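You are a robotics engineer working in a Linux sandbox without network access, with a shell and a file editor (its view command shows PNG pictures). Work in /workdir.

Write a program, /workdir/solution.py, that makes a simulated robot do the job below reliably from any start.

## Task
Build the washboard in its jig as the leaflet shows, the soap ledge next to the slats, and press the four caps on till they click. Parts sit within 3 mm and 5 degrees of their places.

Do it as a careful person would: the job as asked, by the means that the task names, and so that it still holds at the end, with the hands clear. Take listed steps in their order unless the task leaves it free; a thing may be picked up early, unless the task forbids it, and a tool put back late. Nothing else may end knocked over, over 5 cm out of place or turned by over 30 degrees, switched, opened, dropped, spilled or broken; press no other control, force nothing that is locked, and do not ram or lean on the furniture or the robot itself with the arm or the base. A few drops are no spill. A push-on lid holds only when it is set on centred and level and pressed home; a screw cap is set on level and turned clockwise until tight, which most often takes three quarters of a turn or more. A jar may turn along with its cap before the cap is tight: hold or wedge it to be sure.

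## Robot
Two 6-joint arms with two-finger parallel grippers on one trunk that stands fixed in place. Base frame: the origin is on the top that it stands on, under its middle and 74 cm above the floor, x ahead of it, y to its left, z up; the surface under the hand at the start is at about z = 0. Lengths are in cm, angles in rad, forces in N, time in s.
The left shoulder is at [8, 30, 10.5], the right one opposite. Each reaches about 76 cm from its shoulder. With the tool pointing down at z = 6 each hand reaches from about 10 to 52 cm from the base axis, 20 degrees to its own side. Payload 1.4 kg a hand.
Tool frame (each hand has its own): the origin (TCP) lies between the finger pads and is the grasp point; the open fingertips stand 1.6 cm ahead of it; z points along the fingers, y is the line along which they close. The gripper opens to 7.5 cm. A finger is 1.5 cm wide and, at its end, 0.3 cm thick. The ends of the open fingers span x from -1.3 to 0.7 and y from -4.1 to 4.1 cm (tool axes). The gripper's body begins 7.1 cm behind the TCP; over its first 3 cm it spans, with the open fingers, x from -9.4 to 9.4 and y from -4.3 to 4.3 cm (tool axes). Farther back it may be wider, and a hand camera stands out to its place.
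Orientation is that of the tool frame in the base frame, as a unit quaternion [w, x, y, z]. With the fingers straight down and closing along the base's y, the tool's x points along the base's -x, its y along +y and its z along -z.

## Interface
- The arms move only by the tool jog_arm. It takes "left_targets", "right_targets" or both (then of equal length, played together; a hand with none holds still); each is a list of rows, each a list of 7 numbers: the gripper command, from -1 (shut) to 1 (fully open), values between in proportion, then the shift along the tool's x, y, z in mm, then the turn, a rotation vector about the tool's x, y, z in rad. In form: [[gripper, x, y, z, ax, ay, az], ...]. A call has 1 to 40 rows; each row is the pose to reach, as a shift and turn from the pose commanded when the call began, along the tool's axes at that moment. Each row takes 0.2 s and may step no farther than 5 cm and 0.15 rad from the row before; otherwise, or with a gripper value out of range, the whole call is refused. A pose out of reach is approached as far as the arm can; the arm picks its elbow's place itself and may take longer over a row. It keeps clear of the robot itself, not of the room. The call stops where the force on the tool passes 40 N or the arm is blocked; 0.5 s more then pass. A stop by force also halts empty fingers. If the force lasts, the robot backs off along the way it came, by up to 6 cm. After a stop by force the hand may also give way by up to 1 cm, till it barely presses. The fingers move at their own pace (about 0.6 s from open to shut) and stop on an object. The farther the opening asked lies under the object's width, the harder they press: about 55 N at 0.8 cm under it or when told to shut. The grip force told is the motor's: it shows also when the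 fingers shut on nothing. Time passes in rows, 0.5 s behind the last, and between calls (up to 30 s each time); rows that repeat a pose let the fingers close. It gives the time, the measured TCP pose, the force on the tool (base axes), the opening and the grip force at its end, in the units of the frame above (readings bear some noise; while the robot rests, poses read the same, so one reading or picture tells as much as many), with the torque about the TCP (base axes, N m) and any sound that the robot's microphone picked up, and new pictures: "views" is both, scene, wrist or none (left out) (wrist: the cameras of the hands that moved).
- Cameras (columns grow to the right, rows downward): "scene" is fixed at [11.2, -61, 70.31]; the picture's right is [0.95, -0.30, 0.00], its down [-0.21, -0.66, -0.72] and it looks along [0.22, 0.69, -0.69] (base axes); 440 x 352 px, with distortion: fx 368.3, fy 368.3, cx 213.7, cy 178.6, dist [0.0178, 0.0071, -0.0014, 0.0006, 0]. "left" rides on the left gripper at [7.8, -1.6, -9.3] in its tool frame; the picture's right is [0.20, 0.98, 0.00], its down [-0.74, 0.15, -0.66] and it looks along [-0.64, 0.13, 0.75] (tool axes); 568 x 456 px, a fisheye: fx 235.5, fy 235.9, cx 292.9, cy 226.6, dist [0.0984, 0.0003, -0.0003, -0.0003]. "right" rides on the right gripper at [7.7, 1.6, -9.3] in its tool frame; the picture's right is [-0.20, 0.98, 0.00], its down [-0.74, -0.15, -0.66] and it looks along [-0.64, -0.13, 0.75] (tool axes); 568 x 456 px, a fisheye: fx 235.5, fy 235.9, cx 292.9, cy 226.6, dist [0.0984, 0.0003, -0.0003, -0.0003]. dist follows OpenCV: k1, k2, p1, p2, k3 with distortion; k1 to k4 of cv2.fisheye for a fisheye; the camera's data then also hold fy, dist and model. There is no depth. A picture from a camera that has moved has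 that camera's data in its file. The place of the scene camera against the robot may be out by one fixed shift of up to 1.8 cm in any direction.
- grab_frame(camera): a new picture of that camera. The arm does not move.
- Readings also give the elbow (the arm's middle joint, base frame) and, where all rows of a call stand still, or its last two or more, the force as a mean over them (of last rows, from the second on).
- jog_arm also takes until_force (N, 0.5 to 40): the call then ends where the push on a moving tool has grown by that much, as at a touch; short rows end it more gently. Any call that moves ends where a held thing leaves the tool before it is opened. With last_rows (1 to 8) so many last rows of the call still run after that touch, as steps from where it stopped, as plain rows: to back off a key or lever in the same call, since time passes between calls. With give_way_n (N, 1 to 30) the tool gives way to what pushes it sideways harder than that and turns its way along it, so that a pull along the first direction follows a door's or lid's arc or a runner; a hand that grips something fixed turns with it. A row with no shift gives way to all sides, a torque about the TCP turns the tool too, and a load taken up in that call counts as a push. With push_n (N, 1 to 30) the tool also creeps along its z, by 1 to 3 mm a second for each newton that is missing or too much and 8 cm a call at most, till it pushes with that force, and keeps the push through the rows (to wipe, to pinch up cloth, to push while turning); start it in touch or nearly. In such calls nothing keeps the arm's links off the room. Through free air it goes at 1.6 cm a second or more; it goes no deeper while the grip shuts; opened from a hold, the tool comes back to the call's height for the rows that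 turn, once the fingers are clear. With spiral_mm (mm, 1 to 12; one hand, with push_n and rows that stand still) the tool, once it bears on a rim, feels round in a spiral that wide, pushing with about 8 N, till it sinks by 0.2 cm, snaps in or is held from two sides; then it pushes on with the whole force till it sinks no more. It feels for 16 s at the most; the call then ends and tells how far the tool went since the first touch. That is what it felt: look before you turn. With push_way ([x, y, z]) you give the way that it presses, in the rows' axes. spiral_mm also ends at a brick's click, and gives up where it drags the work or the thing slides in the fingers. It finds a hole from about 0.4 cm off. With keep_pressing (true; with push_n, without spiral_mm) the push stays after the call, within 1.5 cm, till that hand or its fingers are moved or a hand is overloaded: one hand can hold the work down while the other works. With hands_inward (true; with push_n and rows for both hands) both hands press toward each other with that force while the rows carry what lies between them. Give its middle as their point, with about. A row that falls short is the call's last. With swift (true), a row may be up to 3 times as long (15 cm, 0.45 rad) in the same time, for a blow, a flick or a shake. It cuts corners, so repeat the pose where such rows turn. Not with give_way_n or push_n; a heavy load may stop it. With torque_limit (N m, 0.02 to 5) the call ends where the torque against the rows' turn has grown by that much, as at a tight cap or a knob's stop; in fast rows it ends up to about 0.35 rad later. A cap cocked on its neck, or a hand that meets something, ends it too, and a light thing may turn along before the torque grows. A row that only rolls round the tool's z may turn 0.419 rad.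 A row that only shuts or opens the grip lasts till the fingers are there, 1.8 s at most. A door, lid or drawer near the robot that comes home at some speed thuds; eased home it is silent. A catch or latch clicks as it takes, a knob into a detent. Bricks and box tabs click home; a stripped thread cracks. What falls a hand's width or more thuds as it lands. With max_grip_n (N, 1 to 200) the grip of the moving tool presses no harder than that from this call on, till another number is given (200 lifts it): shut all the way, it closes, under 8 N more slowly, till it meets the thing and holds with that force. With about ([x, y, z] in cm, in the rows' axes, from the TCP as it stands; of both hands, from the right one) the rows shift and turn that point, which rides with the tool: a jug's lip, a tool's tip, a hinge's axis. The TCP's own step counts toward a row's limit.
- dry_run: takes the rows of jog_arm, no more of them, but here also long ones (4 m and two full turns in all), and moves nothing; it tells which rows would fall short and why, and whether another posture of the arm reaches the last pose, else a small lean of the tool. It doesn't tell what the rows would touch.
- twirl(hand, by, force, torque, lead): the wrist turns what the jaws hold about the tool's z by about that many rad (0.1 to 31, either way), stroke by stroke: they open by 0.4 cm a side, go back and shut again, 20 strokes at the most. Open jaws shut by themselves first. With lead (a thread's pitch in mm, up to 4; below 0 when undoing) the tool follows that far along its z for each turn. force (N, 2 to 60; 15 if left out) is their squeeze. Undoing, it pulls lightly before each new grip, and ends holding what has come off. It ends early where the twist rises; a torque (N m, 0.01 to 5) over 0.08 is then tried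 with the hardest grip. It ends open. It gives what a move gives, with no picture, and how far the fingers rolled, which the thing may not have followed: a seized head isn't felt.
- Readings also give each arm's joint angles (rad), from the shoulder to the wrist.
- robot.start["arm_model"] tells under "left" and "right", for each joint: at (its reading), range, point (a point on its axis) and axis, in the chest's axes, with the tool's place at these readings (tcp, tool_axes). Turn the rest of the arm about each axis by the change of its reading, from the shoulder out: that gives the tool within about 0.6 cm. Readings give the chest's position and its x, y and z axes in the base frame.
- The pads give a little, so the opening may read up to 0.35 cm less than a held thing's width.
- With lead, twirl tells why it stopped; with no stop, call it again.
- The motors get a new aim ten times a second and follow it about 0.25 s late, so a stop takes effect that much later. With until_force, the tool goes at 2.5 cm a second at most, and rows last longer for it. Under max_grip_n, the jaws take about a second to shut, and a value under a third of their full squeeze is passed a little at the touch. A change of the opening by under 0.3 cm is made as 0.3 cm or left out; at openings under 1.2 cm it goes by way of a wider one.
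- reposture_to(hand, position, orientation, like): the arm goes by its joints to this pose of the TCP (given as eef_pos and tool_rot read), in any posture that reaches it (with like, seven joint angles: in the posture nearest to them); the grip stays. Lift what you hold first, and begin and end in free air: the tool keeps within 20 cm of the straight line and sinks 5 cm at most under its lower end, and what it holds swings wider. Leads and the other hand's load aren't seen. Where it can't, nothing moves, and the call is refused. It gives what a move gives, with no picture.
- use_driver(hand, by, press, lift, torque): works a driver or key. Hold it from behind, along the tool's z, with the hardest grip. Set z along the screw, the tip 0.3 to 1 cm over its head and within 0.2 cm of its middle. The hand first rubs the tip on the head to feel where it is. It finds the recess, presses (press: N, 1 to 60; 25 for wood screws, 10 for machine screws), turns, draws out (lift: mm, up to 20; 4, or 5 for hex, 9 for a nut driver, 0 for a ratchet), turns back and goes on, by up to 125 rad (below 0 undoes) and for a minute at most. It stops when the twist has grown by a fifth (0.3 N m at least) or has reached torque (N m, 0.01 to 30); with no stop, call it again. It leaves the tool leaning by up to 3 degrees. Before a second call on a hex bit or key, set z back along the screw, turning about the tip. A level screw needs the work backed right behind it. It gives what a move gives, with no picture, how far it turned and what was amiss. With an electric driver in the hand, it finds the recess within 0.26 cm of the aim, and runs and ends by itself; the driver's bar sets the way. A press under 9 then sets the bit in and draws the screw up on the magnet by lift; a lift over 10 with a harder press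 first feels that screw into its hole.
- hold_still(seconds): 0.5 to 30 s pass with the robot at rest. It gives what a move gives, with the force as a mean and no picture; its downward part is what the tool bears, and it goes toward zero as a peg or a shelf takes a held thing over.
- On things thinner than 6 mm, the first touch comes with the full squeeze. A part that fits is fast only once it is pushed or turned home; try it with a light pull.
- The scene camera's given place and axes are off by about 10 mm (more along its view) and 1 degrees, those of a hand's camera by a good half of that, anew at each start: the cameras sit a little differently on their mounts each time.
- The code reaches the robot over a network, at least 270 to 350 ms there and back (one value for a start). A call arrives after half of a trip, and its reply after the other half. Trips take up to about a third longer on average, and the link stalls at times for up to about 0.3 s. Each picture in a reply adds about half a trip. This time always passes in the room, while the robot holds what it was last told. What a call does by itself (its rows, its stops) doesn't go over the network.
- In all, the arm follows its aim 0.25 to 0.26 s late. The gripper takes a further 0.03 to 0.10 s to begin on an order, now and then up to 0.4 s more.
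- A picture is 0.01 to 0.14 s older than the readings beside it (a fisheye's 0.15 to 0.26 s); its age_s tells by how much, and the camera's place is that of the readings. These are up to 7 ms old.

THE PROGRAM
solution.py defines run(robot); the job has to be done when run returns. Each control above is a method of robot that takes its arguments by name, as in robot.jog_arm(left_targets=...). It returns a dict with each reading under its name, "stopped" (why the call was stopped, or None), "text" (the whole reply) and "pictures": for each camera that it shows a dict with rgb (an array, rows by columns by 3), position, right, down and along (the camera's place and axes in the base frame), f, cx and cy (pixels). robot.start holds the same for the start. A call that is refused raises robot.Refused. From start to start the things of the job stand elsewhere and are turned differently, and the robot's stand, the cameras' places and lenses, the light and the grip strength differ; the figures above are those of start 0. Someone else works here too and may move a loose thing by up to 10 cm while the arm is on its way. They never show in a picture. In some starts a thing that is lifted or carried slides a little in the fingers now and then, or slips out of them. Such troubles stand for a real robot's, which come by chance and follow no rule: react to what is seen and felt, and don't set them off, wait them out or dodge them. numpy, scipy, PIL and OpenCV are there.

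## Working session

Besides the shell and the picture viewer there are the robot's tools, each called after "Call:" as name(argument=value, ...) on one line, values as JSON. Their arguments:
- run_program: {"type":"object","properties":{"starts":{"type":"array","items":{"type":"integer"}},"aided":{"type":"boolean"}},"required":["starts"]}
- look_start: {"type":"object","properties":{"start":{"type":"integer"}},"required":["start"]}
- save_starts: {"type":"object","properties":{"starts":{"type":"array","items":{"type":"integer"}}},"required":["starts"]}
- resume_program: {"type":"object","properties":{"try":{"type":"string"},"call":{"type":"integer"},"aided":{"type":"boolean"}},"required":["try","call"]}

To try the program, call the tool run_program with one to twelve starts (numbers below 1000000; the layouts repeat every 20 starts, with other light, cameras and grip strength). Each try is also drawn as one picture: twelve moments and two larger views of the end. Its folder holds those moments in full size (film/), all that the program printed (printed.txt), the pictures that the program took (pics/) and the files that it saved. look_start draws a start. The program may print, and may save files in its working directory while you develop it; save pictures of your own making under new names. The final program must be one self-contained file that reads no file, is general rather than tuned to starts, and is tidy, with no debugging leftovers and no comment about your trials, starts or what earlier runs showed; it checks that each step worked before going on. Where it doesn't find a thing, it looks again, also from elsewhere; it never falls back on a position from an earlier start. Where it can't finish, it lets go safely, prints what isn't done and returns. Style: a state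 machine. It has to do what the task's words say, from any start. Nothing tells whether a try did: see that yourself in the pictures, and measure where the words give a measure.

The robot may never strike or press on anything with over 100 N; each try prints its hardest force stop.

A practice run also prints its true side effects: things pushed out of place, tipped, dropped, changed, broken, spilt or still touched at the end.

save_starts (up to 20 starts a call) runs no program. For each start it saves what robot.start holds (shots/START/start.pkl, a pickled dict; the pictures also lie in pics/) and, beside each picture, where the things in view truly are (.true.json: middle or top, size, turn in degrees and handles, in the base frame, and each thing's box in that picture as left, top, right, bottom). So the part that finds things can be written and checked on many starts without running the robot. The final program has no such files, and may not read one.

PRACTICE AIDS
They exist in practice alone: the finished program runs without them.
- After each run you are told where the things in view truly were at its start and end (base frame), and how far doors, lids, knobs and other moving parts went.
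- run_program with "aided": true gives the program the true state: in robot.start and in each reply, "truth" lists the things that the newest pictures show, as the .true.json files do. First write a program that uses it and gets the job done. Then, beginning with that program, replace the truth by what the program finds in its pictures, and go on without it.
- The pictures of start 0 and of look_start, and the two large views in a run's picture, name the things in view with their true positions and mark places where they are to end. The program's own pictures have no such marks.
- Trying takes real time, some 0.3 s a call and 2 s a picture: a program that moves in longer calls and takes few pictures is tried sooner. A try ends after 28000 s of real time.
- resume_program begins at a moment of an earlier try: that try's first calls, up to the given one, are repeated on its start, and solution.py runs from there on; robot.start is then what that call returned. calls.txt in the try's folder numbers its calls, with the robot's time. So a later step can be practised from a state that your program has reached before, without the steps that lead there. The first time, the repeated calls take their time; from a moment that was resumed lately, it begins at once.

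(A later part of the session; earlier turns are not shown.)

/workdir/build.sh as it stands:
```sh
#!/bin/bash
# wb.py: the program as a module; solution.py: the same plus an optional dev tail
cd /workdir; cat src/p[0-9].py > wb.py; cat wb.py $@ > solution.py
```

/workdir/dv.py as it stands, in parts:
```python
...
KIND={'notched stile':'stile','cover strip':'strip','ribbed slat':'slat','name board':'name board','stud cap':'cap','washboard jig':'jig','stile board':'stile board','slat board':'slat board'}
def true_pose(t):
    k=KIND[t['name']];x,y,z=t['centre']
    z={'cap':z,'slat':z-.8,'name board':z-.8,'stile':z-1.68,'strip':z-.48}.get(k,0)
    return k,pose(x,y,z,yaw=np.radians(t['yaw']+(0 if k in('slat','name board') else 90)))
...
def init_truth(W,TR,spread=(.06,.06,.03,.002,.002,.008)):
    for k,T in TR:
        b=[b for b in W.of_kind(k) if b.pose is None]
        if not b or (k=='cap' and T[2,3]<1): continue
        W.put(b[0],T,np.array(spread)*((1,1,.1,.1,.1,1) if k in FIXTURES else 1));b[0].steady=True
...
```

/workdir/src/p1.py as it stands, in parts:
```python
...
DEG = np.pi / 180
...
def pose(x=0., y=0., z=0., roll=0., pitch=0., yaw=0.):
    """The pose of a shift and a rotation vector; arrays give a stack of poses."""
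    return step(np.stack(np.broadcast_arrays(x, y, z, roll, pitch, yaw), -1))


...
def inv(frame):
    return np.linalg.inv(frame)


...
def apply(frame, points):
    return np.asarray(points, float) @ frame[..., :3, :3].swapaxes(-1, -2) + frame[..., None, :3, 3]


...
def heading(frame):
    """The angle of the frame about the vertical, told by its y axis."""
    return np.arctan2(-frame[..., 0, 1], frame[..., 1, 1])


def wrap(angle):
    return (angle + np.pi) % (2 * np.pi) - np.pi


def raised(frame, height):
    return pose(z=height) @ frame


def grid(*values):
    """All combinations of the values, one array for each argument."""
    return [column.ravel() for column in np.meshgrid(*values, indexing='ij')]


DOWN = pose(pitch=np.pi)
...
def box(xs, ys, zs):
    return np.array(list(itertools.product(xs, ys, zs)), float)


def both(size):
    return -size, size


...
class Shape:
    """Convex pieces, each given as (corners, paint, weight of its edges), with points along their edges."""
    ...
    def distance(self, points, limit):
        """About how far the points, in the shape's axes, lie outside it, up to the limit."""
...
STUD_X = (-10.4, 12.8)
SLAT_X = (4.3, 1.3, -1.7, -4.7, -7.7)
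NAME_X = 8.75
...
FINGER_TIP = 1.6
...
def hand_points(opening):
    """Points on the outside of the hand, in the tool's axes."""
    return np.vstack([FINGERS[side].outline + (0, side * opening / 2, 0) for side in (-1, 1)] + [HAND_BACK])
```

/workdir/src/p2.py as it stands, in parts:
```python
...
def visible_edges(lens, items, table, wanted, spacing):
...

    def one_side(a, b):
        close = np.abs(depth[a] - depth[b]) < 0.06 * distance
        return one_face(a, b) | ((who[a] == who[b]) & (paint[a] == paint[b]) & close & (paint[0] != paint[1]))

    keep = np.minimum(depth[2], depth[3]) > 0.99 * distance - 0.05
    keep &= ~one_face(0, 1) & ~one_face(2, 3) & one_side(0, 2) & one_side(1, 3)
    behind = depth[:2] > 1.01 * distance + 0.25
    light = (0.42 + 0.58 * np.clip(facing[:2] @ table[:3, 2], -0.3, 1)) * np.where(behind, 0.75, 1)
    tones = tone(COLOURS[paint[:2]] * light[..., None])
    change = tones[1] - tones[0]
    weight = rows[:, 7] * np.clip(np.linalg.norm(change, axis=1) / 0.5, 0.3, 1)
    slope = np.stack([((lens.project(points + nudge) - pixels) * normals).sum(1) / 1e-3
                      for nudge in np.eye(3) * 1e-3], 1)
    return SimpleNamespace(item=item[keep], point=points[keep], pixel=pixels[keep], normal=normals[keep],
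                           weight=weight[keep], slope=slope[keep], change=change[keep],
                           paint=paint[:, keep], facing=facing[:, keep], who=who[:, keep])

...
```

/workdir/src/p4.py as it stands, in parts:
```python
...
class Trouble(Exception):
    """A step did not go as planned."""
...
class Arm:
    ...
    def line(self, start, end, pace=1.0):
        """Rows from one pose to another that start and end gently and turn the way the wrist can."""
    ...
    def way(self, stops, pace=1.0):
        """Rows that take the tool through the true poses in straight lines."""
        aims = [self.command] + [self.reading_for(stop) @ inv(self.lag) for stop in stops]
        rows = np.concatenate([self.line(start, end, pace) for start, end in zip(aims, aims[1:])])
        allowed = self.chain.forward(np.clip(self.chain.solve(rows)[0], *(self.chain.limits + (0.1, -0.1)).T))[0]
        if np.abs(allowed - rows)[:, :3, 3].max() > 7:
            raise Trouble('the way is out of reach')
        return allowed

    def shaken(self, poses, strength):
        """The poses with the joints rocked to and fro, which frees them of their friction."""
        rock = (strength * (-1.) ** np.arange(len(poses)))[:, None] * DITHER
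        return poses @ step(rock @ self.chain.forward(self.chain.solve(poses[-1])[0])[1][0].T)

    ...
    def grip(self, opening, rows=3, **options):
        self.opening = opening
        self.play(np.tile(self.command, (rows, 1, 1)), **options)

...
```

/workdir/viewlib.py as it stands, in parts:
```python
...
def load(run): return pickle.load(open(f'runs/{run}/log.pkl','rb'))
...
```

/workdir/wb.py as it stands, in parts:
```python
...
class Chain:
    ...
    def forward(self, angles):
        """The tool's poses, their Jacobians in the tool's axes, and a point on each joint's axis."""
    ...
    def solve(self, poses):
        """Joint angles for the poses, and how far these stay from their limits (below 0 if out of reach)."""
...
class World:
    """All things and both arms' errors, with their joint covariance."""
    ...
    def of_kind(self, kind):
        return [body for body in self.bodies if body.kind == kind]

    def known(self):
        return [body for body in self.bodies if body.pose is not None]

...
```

```bash
cd /workdir && python - <<'EOF'
p='/workdir/src/p2.py';s=open(p).read()
s=s.replace("""    light = (0.42 + 0.58 * np.clip(facing[:2] @ table[:3, 2], -0.3, 1)) * np.where(behind, 0.75, 1)
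""","""    upward = np.clip(facing[:2] @ table[:3, 2], -0.3, 1)
    light = (0.42 + 0.58 * upward) * np.where(behind, 0.5 + 0.32 * upward[::-1], 1)
""")
open(p,'w').write(s)
EOF
cat >> src/p6.py <<'EOF'


HANDLING = {
    'stile': SimpleNamespace(width=2.4, y=0., tip=0.2, spots=(-10.6, -6.2, -3.2, -0.2, 2.8, 5.8), best=-5., turns=1),
    'name board': SimpleNamespace(width=1.1, y=-2., tip=1., spots=np.arange(-4.5, 4.6, 1.5), best=-0.5, turns=1),
    'slat': SimpleNamespace(width=1.2, y=0., tip=1., spots=np.arange(-4.5, 4.6, 1.5), best=-0.5, turns=2),
    'strip': SimpleNamespace(width=2.4, y=0., tip=0.25, spots=np.arange(-10.4, 4, 3), best=-4., turns=2),
    'cap': SimpleNamespace(width=1.8, y=0., tip=-0.4, spots=(0.,), best=0., turns=24),
}
PITCHES = np.array([-20, -10, 0, 8, 16, 24, 30]) * DEG
LEAFLET = Shape([(np.vstack([box((16.3, 50), both(30), [0]), box((34, 50), both(30), [30])]), 'white', 0)])
APPROACH_GAP, RELEASE_GAP = 1.4, 0.7


def symmetries(kind):
    turns = HANDLING[kind].turns
    return pose(yaw=np.arange(turns) * 2 * np.pi / turns)


def grips(kind):
    """The poses that the tool may take on a part, in the part's axes, and what each costs."""
    how = HANDLING[kind]
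    spot, flip, pitch = grid(how.spots, (0, np.pi)[:2 if how.turns == 1 else 1], PITCHES)
    tips = pose(spot, how.y, how.tip + 0.6 * np.abs(np.sin(pitch)), yaw=flip)
    cost = 0.12 * np.abs(spot * np.cos(flip) - how.best) + (np.abs(pitch - 4 * DEG) / (25 * DEG)) ** 2
    return tips @ pose(pitch=-pitch) @ DOWN @ pose(x=-0.1, z=-FINGER_TIP), cost


def clearance(world, frames, points, limit, without=None):
    """How far the points, carried by each of the frames, stay from the table, the leaflet and the known things."""
    points = apply(frames, points)
    flat = points.reshape(-1, 3)
    obstacles = [(body.shape, body.pose) for body in world.known() if not body.holder and body is not without]
    obstacles += [(LEAFLET, body.pose) for body in world.of_kind('jig') if body.pose is not None]
    distances = [shape.distance(apply(inv(frame), flat), limit) for shape, frame in obstacles]
    return np.min(distances + [np.minimum(flat[:, 2], limit)], 0).reshape(points.shape[:-1]).min(-1)


def stance_cost(world, arm, tools, opening, without=None):
    """What it costs to bring the tool to each pose; infinite where it can't get there or would hit something."""
    shape, tools = tools.shape[:-2], tools.reshape(-1, 4, 4)
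    slack = np.minimum(arm.chain.solve(tools)[1], arm.chain.solve(raised(tools, 2.5))[1] + 0.04)
    room = np.full(len(tools), -1.)
    room[slack > 0.1] = clearance(world, tools[slack > 0.1], hand_points(opening), 0.5, without)
    cost = 0.12 / np.maximum(slack - 0.05, 1e-3) + 10 * np.maximum(0.3 - room, 0)
    return np.where(room > 0.03, cost, np.inf).reshape(shape)


def plan_transfer(world, body, goal):
    """The cheapest way for one hand to take the body from where it lies to the goal, or None."""
    options, costs = grips(body.kind)
    width, turns, plans = HANDLING[body.kind].width, symmetries(body.kind), []
    picks, places = body.pose @ turns[:, None] @ options, goal @ turns[:, None] @ options
    for arm in world.arms:
        picking = stance_cost(world, arm, picks, width + APPROACH_GAP)
        placing = stance_cost(world, arm, places, width + RELEASE_GAP, body)
        swing = np.abs(wrap(heading(picks)[:, None] - heading(places)))
        total = costs + picking[:, None] + placing + 0.3 * swing
        first, second, option = np.unravel_index(total.argmin(), total.shape)
        plans.append(SimpleNamespace(arm=arm, body=body, cost=total.min(), grip=turns[first] @ options[option],
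                                     turn=turns[second] @ inv(turns[first])))
    best = min(plans, key=lambda plan: plan.cost)
    return best if np.isfinite(best.cost) else None


def route(world, arm, target, load=None):
    """Stops that take the tool to the target over all that is in the way, as low as will do."""
    start, points = arm.tool, hand_points(arm.opening)
    if load:
        points = np.vstack([points, apply(load.pose, load.shape.outline)])
    margin = 0.7 if load else 1.5
    for level in np.arange(min(start[2, 3], target[2, 3]), 20, 0.75):
        stops = [raised(end, max(0, level - end[2, 3])) for end in (start, target)]
        rows = arm.within_limits(arm.line(*stops, pace=0.5))
        if clearance(world, rows, points, margin + 0.1).min() > margin:
            return [stop for stop, end in zip(stops, (start, target)) if stop[2, 3] > end[2, 3] + 0.05] + [target]
    raise Trouble('no free way')
EOF
python - <<'EOF'
p='/workdir/src/p4.py';s=open(p).read()
a=s.index("        rows = np.concatenate([self.line(");b=s.index("    def shaken")
s=s[:a]+'''        return self.within_limits(np.concatenate([self.line(start, end, pace) for start, end in zip(aims, aims[1:])]))

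    def within_limits(self, rows):
        """The rows, bent where they would bring a joint near its limit."""
        allowed = self.chain.forward(np.clip(self.chain.solve(rows)[0], *(self.chain.limits + (0.07, -0.07)).T))[0]
        if np.abs(allowed - rows)[:, :3, 3].max() > 7:
            raise Trouble('the way is out of reach')
        return allowed

'''+s[b:]
open(p,'w').write(s)
EOF
./build.sh; cat > t7.py <<'EOF'
from dv import *
def layout(s):
    th={}
    for k in(s,s+20):
      for c in ('scene','left','right'):
        for t in json.load(open(f'shots/{k}/pics/000_{c}.true.json'))['things']:
            if t['name'] in KIND: th[(t['name'],tuple(t['centre']))]=t
    TR=[true_pose(t) for t in th.values()]
    if not any(k=='jig' for k,T in TR):
        T=[T for k,T in TR if k=='slat board'][0];TR.append(('jig',pose(T[0,3]-.3,T[1,3]+25.6,0)))
    return TR
if __name__=='__main__':
  for s in range(20):
    W=World(SimpleNamespace(start=pickle.load(open(f'shots/{s}/start.pkl','rb'))));init_truth(W,layout(s));J=W.of_kind('jig')[0].pose;out=[];t=time.time()
    G=[('stile',pose(0,y,1.8)) for y in(-7.3,7.3)]+[('name board',pose(NAME_X,0,2.5,yaw=-np.pi/2))]+[('slat',pose(x,0,2.5,yaw=-np.pi/2)) for x in SLAT_X]+[('strip',pose(1.2,y,3.4)) for y in(-7.3,7.3)]+[('cap',pose(x,y,5.05)) for y in(7.3,-7.3) for x in STUD_X[::-1]]
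    done=[]
    for k,g in G:
        P=[p for p in(plan_transfer(W,b,J@g) for b in W.of_kind(k) if b not in done and b.pose is not None) if p]
        if P:
            p=min(P,key=lambda p:p.cost);b=p.body;tip=apply(p.grip,[[.1,0,1.6]])[0]
            out.append('%s%+.0f/%.0f(%.1f)'%(p.arm.name[0],tip[0],np.degrees(np.arcsin(p.grip[2,0]))*-1,p.cost))
        else:
            out.append('NONE');b=[b for b in W.of_kind(k) if b not in done][0]
        b.pose=J@g;done.append(b)
    print(s,J[:2,3],' '.join(out),'%.0fs'%(time.time()-t))
EOF
python t7.py
```

```text
0 [38.5  2.6] l-6/8(0.8) l-6/8(0.6) r+0/24(1.5) r+2/16(1.1) r+0/16(0.9) r+0/16(0.8) r+0/8(0.8) r+0/8(0.8) l-10/24(1.9) l-4/16(1.8) NONE r+0/16(0.7) r+0/24(1.1) r-0/8(0.6) 3sTraceback (most recent call last):
  File "/workdir/t7.py", line 14, in <module>
    W=World(SimpleNamespace(start=pickle.load(open(f'shots/{s}/start.pkl','rb'))));init_truth(W,layout(s));J=W.of_kind('jig')[0].pose;out=[];t=time.time()
                                                                                                ~~~~~~^^^
  File "/workdir/t7.py", line 10, in layout
    T=[T for k,T in TR if k=='slat board'][0];TR.append(('jig',pose(T[0,3]-.3,T[1,3]+25.6,0)))
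      ~~~~~~~~~~~~~~~~~~~~~~~~~~~~~~~~~~~~^^^
IndexError: list index out of range
```

```bash
cd /workdir && python - <<'EOF'
p='/workdir/t7.py';s=open(p).read()
s=s.replace("""    if not any(k=='jig' for k,T in TR):
""","""    if not any(k=='slat board' for k,T in TR):
        S=[T for k,T in TR if k=='slat'];N=[T for k,T in TR if k=='name board']
        TR.append(('slat board',pose(N[0][0,3]-11.3 if N else min(T[0,3] for T in S)+12.6,S[0][1,3]-3,0)))
    if not any(k=='jig' for k,T in TR):
""")
open(p,'w').write(s)
EOF
python t7.py
```

```text
0 [38.5  2.6] l-6/8(0.8) l-6/8(0.6) r+0/24(1.5) r+2/16(1.1) r+0/16(0.9) r+0/16(0.8) r+0/8(0.8) r+0/8(0.8) l-10/24(1.9) l-4/16(1.8) NONE r+0/16(0.7) r+0/24(1.1) r-0/8(0.6) 3s
1 [37.8 -6.3] r-6/16(1.0) l-6/8(0.7) r+0/16(1.2) r+0/8(0.9) r+0/8(0.8) r+0/8(0.7) r+0/8(0.7) r+0/8(0.7) l-10/24(2.2) l-4/16(1.9) r+0/24(1.2) r-0/8(0.6) r-0/16(0.8) NONE 3s
2 [38.5 -7.4] r-6/24(1.3) NONE r+0/16(1.3) r+0/8(0.9) r+0/8(0.8) r+0/8(0.7) r+0/8(0.7) r+0/8(0.7) l-10/24(2.5) l-4/16(1.9) r+0/24(1.2) r-0/8(0.6) r-0/16(0.8) r+0/8(0.5) 4s
3 [38.1 -2.4] l-6/16(1.0) l-6/8(0.6) r+0/16(1.3) r+0/16(0.9) r+0/8(0.9) r+0/8(0.7) r+0/8(0.7) r+0/8(0.7) l-10/24(2.0) l-4/16(1.8) r+0/30(1.5) r+0/8(0.7) r+0/16(0.9) r+0/8(0.6) 4s
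4 [ 33.5 -12.4] r-6/8(0.6) l-6/8(0.7) r+0/8(0.8) r+0/8(0.7) r+0/8(0.7) r+0/8(0.7) r+0/8(0.8) r+0/8(0.8) r-10/24(1.9) l-10/24(1.9) r-0/16(0.8) r+0/8(0.5) r+0/16(0.7) r-0/8(0.6) 4s
5 [38.  -6.9] r-6/16(1.0) l-6/8(0.7) r+0/16(1.2) r+0/8(0.9) r+0/8(0.8) r+0/8(0.7) r+0/8(0.7) r+0/8(0.7) r-10/24(1.9) l-10/24(1.9) r+0/24(1.2) r-0/8(0.6) r+0/16(0.8) r+0/8(0.6) 4s
6 [33.5 -2.4] l-6/16(0.9) l-6/8(0.6) r+0/16(0.9) r+0/8(0.8) r+0/8(0.7) r+0/8(0.7) r+0/8(0.7) r+0/8(0.7) l-10/24(2.0) l-4/16(1.9) r+0/24(1.1) r+0/8(0.6) r-0/16(0.7) r+0/8(0.5) 4s
7 [37.9 -7.6] r-6/16(1.0) l-6/8(0.7) r+2/8(1.2) r+0/8(0.9) r+0/8(0.8) r+0/8(0.7) r+0/8(0.7) r+0/8(0.7) r-10/24(2.4) l-4/16(1.9) r+0/24(1.2) r-0/8(0.6) r-0/16(0.8) r+0/8(0.6) 4s
8 [37.9 -3. ] l-6/16(1.0) l-6/8(0.7) r+0/16(1.2) r+0/16(0.9) r+0/8(0.8) r+0/8(0.7) r+0/8(0.7) r+0/8(0.7) l-10/24(2.0) l-4/16(1.9) r+0/30(1.5) r+0/8(0.6) r-0/16(0.8) r+0/8(0.5) 3s
9 [33.5  2.6] l-6/8(0.7) l-6/8(0.6) r+0/16(1.0) r+0/16(0.9) r+0/16(0.8) r+0/8(0.7) r+0/8(0.7) r+0/8(0.7) l-4/16(2.0) l-4/16(1.9) r+0/30(1.5) r+0/16(0.7) r+0/16(0.8) r+0/8(0.5) 3s
10 [38.5 -2.4] l-6/16(1.0) NONE r+2/16(1.3) r+0/16(1.0) r+0/16(0.9) r+0/8(0.8) r+0/8(0.7) r+0/8(0.7) l-10/24(1.9) l-4/16(1.8) r+0/30(1.5) r+0/8(0.7) r-0/16(0.9) r+0/8(0.5) 3s
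11 [37.8  7.7] l-6/8(0.7) l-6/8(0.6) r+3/24(1.8) l+0/16(1.0) l-2/16(1.0) r+0/16(1.0) r+0/16(0.9) r+0/16(0.9) l-10/24(1.8) l-4/16(1.8) NONE r+0/16(1.0) r+0/24(1.1) r+0/8(0.6) 3s
12 [38.5  2.6] l-6/8(0.8) l-6/8(0.6) r+0/24(1.5) r+2/16(1.1) r+0/16(0.9) r+0/16(0.8) r+0/8(0.8) r+0/8(0.8) l-10/24(1.9) l-4/16(1.8) NONE r+0/16(0.7) r+0/24(1.0) r-0/8(0.5) 3s
13 [38.5 -2.4] l-6/16(1.0) l-6/8(0.7) r+2/16(1.3) r+0/16(1.0) r+0/16(0.9) r+0/8(0.8) r+0/8(0.7) r+0/8(0.7) l-10/24(2.0) l-4/16(1.9) r+0/30(1.5) r+0/8(0.7) r-0/16(0.9) r-0/8(0.6) 3s
14 [38.5 -7.4] r-6/24(1.4) l-6/8(0.7) r+0/16(1.3) r+0/8(0.9) r+0/8(0.8) r+0/8(0.7) r+0/8(0.7) r+0/8(0.7) l-10/24(2.4) l-10/24(1.9) r+0/24(1.2) r-0/8(0.6) r-0/16(0.8) r+0/8(0.6) 3s
15 [38.5  2.6] l-6/8(0.8) l-6/8(0.7) r+0/24(1.5) r+2/16(1.1) r+0/16(0.9) r+0/16(0.8) r+0/8(0.8) r+0/8(0.8) l-10/24(1.9) l-4/16(1.9) NONE r+0/16(0.7) r+0/24(1.0) r+0/8(0.5) 3s
16 [33.5 -2.4] l-6/8(0.9) NONE r+0/16(0.9) r+0/8(0.8) r+0/8(0.7) r+0/8(0.7) r+0/8(0.7) r+0/8(0.7) l-10/24(2.0) l-4/16(1.9) r+0/24(1.1) r+0/8(0.6) r-0/16(0.7) r+0/8(0.5) 4s
17 [38.5  2.6] l-6/8(0.8) l-6/8(0.6) r+0/24(1.5) r+2/16(1.1) r+0/16(0.9) r+0/16(0.8) r+0/8(0.8) r+0/8(0.8) l-10/24(1.9) l-4/16(1.9) NONE r+0/16(0.7) r+0/24(1.0) NONE 3s
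18 [28.5  2.6] l-6/8(0.7) l-6/8(0.6) r+0/16(0.8) r+0/8(0.7) r+0/8(0.7) r+0/8(0.7) r+0/8(0.6) r+0/8(0.6) l-4/16(2.0) l-4/16(1.9) r+0/24(1.1) r+0/8(0.7) r+0/16(0.7) r-0/8(0.6) 4s
19 [38.5 -2.4] l-6/16(1.0) l-6/8(0.7) r+2/16(1.4) r+0/16(1.0) r+0/16(0.9) r+0/8(0.8) r+0/8(0.7) r+0/8(0.7) l-10/24(2.0) l-4/16(1.9) r+0/30(1.5) r+0/8(0.7) r+0/16(0.9) NONE 3s
```

```bash
cd /workdir && ls && cat build.sh && wc -l src/*.py && cat src/p1.py
```

```text
a1.py
a2.py
a3.py
a4.py
ba.py
ba0.pkl
ba1.pkl
ba2.pkl
ba2.py
ba3.py
ba3_1.5.pkl
ba3_2.0.pkl
ba4.py
bag.pkl
bag.py
build.sh
devlib.py
devtail.py
dv.py
e1.py
e2.py
e3.py
e4.py
geo.py
kin.py
mk.sh
mont.py
pics
runs
set1.pkl
shots
solution.py
src
start0
t1.py
t2.py
t3.py
t4.py
t5.py
t6.py
t7.py
v
viewlib.py
vis.py
wb.py
z1.py
#!/bin/bash
# wb.py: the program as a module; solution.py: the same plus an optional dev tail
cd /workdir; cat src/p[0-9].py > wb.py; cat wb.py $@ > solution.py
  228 src/p1.py
  175 src/p2.py
   66 src/p3.py
  141 src/p4.py
  226 src/p5.py
  108 src/p6.py
  944 total
"""Builds the washboard in its jig, guided by the hand cameras.

Every part has a solid model. The models' edges are matched to each picture, and a Kalman filter keeps
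the places of the parts together with the errors of the arms' readings. A state machine takes the parts
in the leaflet's order: find, grip, carry, seat, let go, check.

Lengths are in cm and angles in rad. A pose is a 4 x 4 matrix. A twist is a shift and a rotation vector
in a pose's own axes. The x axis of a long part runs along it, and its origin is on its underside.
"""
import functools
import itertools
from types import SimpleNamespace

import cv2
import numpy as np
from scipy.fft import irfft2, rfft2
from scipy.ndimage import gaussian_filter1d
from scipy.spatial import ConvexHull
from scipy.spatial.transform import Rotation

DEG = np.pi / 180


# ---------------------------------------------------------------- poses

def step(twist):
    """The pose, or stack of poses, that a twist leads to."""
    twist = np.asarray(twist, float)
    out = np.zeros(twist.shape[:-1] + (4, 4))
    turns = Rotation.from_rotvec(twist[..., 3:].reshape(-1, 3).copy()).as_matrix()
    out[..., :3, :3] = turns.reshape(twist.shape[:-1] + (3, 3))
    out[..., :3, 3] = twist[..., :3]
    out[..., 3, 3] = 1
    return out


def pose(x=0., y=0., z=0., roll=0., pitch=0., yaw=0.):
    """The pose of a shift and a rotation vector; arrays give a stack of poses."""
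    return step(np.stack(np.broadcast_arrays(x, y, z, roll, pitch, yaw), -1))


def framed(position, rotation):
    return step(np.r_[position, rotation.as_rotvec()])


def inv(frame):
    return np.linalg.inv(frame)


def diff(first, second):
    """The twist that leads from the first pose to the second."""
    between = inv(first) @ second
    turns = Rotation.from_matrix(between[..., :3, :3].reshape(-1, 3, 3)).as_rotvec()
    return np.concatenate([between[..., :3, 3], turns.reshape(between.shape[:-2] + (3,))], -1)


def apply(frame, points):
    return np.asarray(points, float) @ frame[..., :3, :3].swapaxes(-1, -2) + frame[..., None, :3, 3]


def adjoint(frame):
    """The matrix that takes a twist from the frame's own axes to those it is given in."""
    turn = frame[:3, :3]
    return np.block([[turn, np.cross(frame[:3, 3], turn.T).T], [np.zeros((3, 3)), turn]])


def heading(frame):
    """The angle of the frame about the vertical, told by its y axis."""
    return np.arctan2(-frame[..., 0, 1], frame[..., 1, 1])


def wrap(angle):
    return (angle + np.pi) % (2 * np.pi) - np.pi


def raised(frame, height):
    return pose(z=height) @ frame


def grid(*values):
    """All combinations of the values, one array for each argument."""
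    return [column.ravel() for column in np.meshgrid(*values, indexing='ij')]


DOWN = pose(pitch=np.pi)
HALF_TURN = pose(yaw=np.pi)


# ---------------------------------------------------------------- solid models

PAINTS = dict(table=(150, 136, 104), wood=(150, 131, 96), blue=(46, 67, 88), teal=(66, 126, 121),
              mint=(70, 140, 134), plate=(82, 66, 60), yellow=(172, 149, 46), brass=(150, 118, 36),
              white=(195, 196, 188), black=(42, 44, 44), hole=(8, 16, 16))
PAINT = {name: number for number, name in enumerate(PAINTS)}


def tone(rgb):
    return np.log(np.maximum(rgb, 0) + 12)


COLOURS = np.array(list(PAINTS.values()), float)
TONES = tone(COLOURS)


def box(xs, ys, zs):
    return np.array(list(itertools.product(xs, ys, zs)), float)


def both(size):
    return -size, size


def lathe(x, y, profile, sides=12):
    """A round piece about the vertical through (x, y), from (radius, height) pairs."""
    angle = np.arange(sides) * 2 * np.pi / sides
    rim = np.c_[np.cos(angle), np.sin(angle), np.zeros(sides)] * 2 / (1 + np.cos(np.pi / sides))
    return np.vstack([rim * radius + (x, y, z) for radius, z in profile])


def bar(xs, ys, zs, radius):
    """A box whose upright and upper edges are rounded."""
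    points = []
    for (x, sx), (y, sy) in itertools.product(zip(xs, (-1, 1)), zip(ys, (-1, 1))):
        core = np.array([x - sx * radius, y - sy * radius, zs[1] - radius])
        for around, up in zip(*grid(np.linspace(0, np.pi / 2, 4), np.linspace(0, np.pi / 2, 4))):
            way = np.array([sx * np.cos(around) * np.cos(up), sy * np.sin(around) * np.cos(up), np.sin(up)])
            points.append(core + radius * way)
            if up == 0:
                points.append([*points[-1][:2], zs[0]])
    return np.unique(np.round(points, 9), axis=0)


class Shape:
    """Convex pieces, each given as (corners, paint, weight of its edges), with points along their edges."""

    def __init__(self, pieces):
        self.pieces, rows = [], []
        for corners, paint, weight in pieces:
            hull = ConvexHull(corners)
            _, first, face = np.unique(hull.equations.round(5) + 0., axis=0, return_index=True, return_inverse=True)
            planes = hull.equations[first]
            self.pieces.append((planes, PAINT[paint], corners.min(0), corners.max(0)))
            for (a, m), b in np.ndenumerate(hull.neighbors):
                if face[a] < face[b]:
                    start, end = corners[np.delete(hull.simplices[a], m)]
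                    length = np.linalg.norm(end - start)
                    count = max(1, round(length / 0.12))
                    same = np.r_[(end - start) / length, planes[face[a], :3], planes[face[b], :3],
                                 length / count, weight]
                    rows.append(np.c_[np.linspace(start, end, 2 * count + 1)[1::2], np.tile(same, (count, 1))])
        rows = np.vstack(rows)
        self.points, self.tangent, self.normal_a, self.normal_b = np.split(rows[:, :12], 4, axis=1)
        self.length, self.weight = rows[:, 12], rows[:, 13]
        self.sharp = (self.normal_a * self.normal_b).sum(1) < 0.75
        self.low = np.min([piece[2] for piece in self.pieces], 0)
        self.high = np.max([piece[3] for piece in self.pieces], 0)
        self.outline = self.points[np.unique((self.points / 0.6).round(), axis=0, return_index=True)[1]]

    def distance(self, points, limit):
        """About how far the points, in the shape's axes, lie outside it, up to the limit."""
        out = np.full(len(points), float(limit))
        near = np.flatnonzero(((points > self.low - limit) & (points < self.high + limit)).all(1))
        for planes, _, low, high in self.pieces:
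            close = near[((points[near] > low - limit) & (points[near] < high + limit)).all(1)]
            out[close] = np.minimum(out[close], (points[close] @ planes[:, :3].T + planes[:, 3]).max(1))
        return out


STILE_Y = 7.3
STUD_X = (-10.4, 12.8)
SLAT_X = (4.3, 1.3, -1.7, -4.7, -7.7)
NAME_X = 8.75
PLATE_TOP, NOTCH_FLOOR, STILE_TOP, STRIP_TOP, STUD_TOP = 1.8, 2.5, 3.4, 4.3, 5.1
BOARD_TOP, RAIL_TOP = 0.8, 1.6
CAP_RADIUS, CAP_HALF = 0.9, 0.75


def build_shapes():
    jig = [(box(both(15.25), both(10.47), (0, 1.7)), 'plate', 1)]
    for end, y in itertools.product((-1, 1), both(STILE_Y)):
        jig.append((box((end * 14.07, end * 14.8), (y - 1.98, y + 1.98), (1.7, 2.55)), 'yellow', 1))
        jig += [(box((end * 11.64, end * 14.07), (y + side * 1.26, y + side * 1.98), (1.7, 2.55)), 'yellow', 1)
                for side in (-1, 1)]
    blocks = [(-14, -9.06), (11.52, 14)] + [(x + 1.345, x + 1.655) for x in SLAT_X]
    stile = [(box(both(14), both(1.2), (0, 0.63)), 'wood', 1)]
    stile += [(box(xs, both(1.2), (0.63, 1.48)), 'wood', 1) for xs in blocks]
    for x in STUD_X:
        stile.append((lathe(x, 0, [(0.385, 1.48), (0.385, 2.3), (0.26, 2.42)]), 'brass', 1))
        stile.append((lathe(x, 0, [(0.26, 2.42), (0.26, 3.13), (0.16, 3.25)]), 'brass', 1))
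    strip = [(box(both(12.8), both(1.2), (0, 0.85)), 'teal', 1)]
    strip += [(lathe(x, 0, [(0.45, 0.848), (0.45, 0.852)], 16), 'hole', 1) for x in both(11.6)]
    slat = [(box(both(8.5), both(1.3), (0, 0.71)), 'wood', 1),
            (bar(both(5.94), both(0.59), (0.71, 2.09), 0.46), 'wood', 0.3)]
    name = [(box(both(8.5), both(2.7), (0, 0.71)), 'wood', 1),
            (bar(both(5.93), (-2.53, -1.45), (0.71, 2.05), 0.36), 'wood', 0.3),
            (box(both(5.89), (-1.06, 2.55), (0.71, 0.714)), 'mint', 1)]
    cap = [(lathe(0, 0, [(CAP_RADIUS, -CAP_HALF), (CAP_RADIUS, 0.35), (0.57, CAP_HALF)], 20), 'white', 1),
           (lathe(0, 0, [(0.3, -0.752), (0.3, -0.748)]), 'black', 1)]
    stile_board = [(box(both(15), both(10.5), (0, 0.63)), 'blue', 1)]
    stile_board += [(box((x - 0.48, x + 0.48), both(10), (0.63, 1.48)), 'wood', 1) for x in both(9.03)]
    slat_board = [(box(both(15), both(12), (0, 0.65)), 'blue', 1)]
    slat_board += [(box((-14.3, 15.05), (y - 0.47, y + 0.47), (0.65, 1.5)), 'wood', 1) for y in (-4.3, 10.3)]
    slat_board += [(lathe(x, -9.8, [(0.18, 0.65), (0.18, 1.1)], 8), 'wood', 0) for x in (-11, -6, -1, 4)]
    pieces = {'jig': jig, 'stile board': stile_board, 'slat board': slat_board, 'stile': stile,
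              'name board': name, 'slat': slat, 'strip': strip, 'cap': cap}
    return {kind: Shape(parts) for kind, parts in pieces.items()}


def finger_shape(side):
    """A finger in the tool's axes, with its pad at y = 0."""
    levels = [box((0.7, far), (side * inner, side * outer), [z]) for z, far, inner, outer in
              ((1.6, -0.51, 0, 0.26), (-1.09, -2.84, 0.07, 0.74), (-4.7, -6.1, 0.31, 2.24), (-6.1, -6.1, 0.31, 2.5))]
    return Shape([(np.vstack(levels[i:i + 2]), 'black', weight) for i, weight in enumerate((1, 1, 0))])


SHAPES = build_shapes()
FINGERS = {side: finger_shape(side) for side in (-1, 1)}
PALM = Shape([(box((-5.5, 1.0), both(4.6), (-9, -5.9)), 'black', 0),
              (box((-5, 0.9), both(6.2), (-6.9, -5.9)), 'black', 0),
              (box(both(3), both(3), (-16, -9)), 'black', 0)])
HAND_BACK = np.c_[tuple(grid(np.linspace(-9.4, 9.4, 13), np.linspace(-4.3, 4.3, 7), [-7.1]))]
FINGER_TIP = 1.6
FULL_OPENING = 7.5


def hand_points(opening):
    """Points on the outside of the hand, in the tool's axes."""
    return np.vstack([FINGERS[side].outline + (0, side * opening / 2, 0) for side in (-1, 1)] + [HAND_BACK])
```

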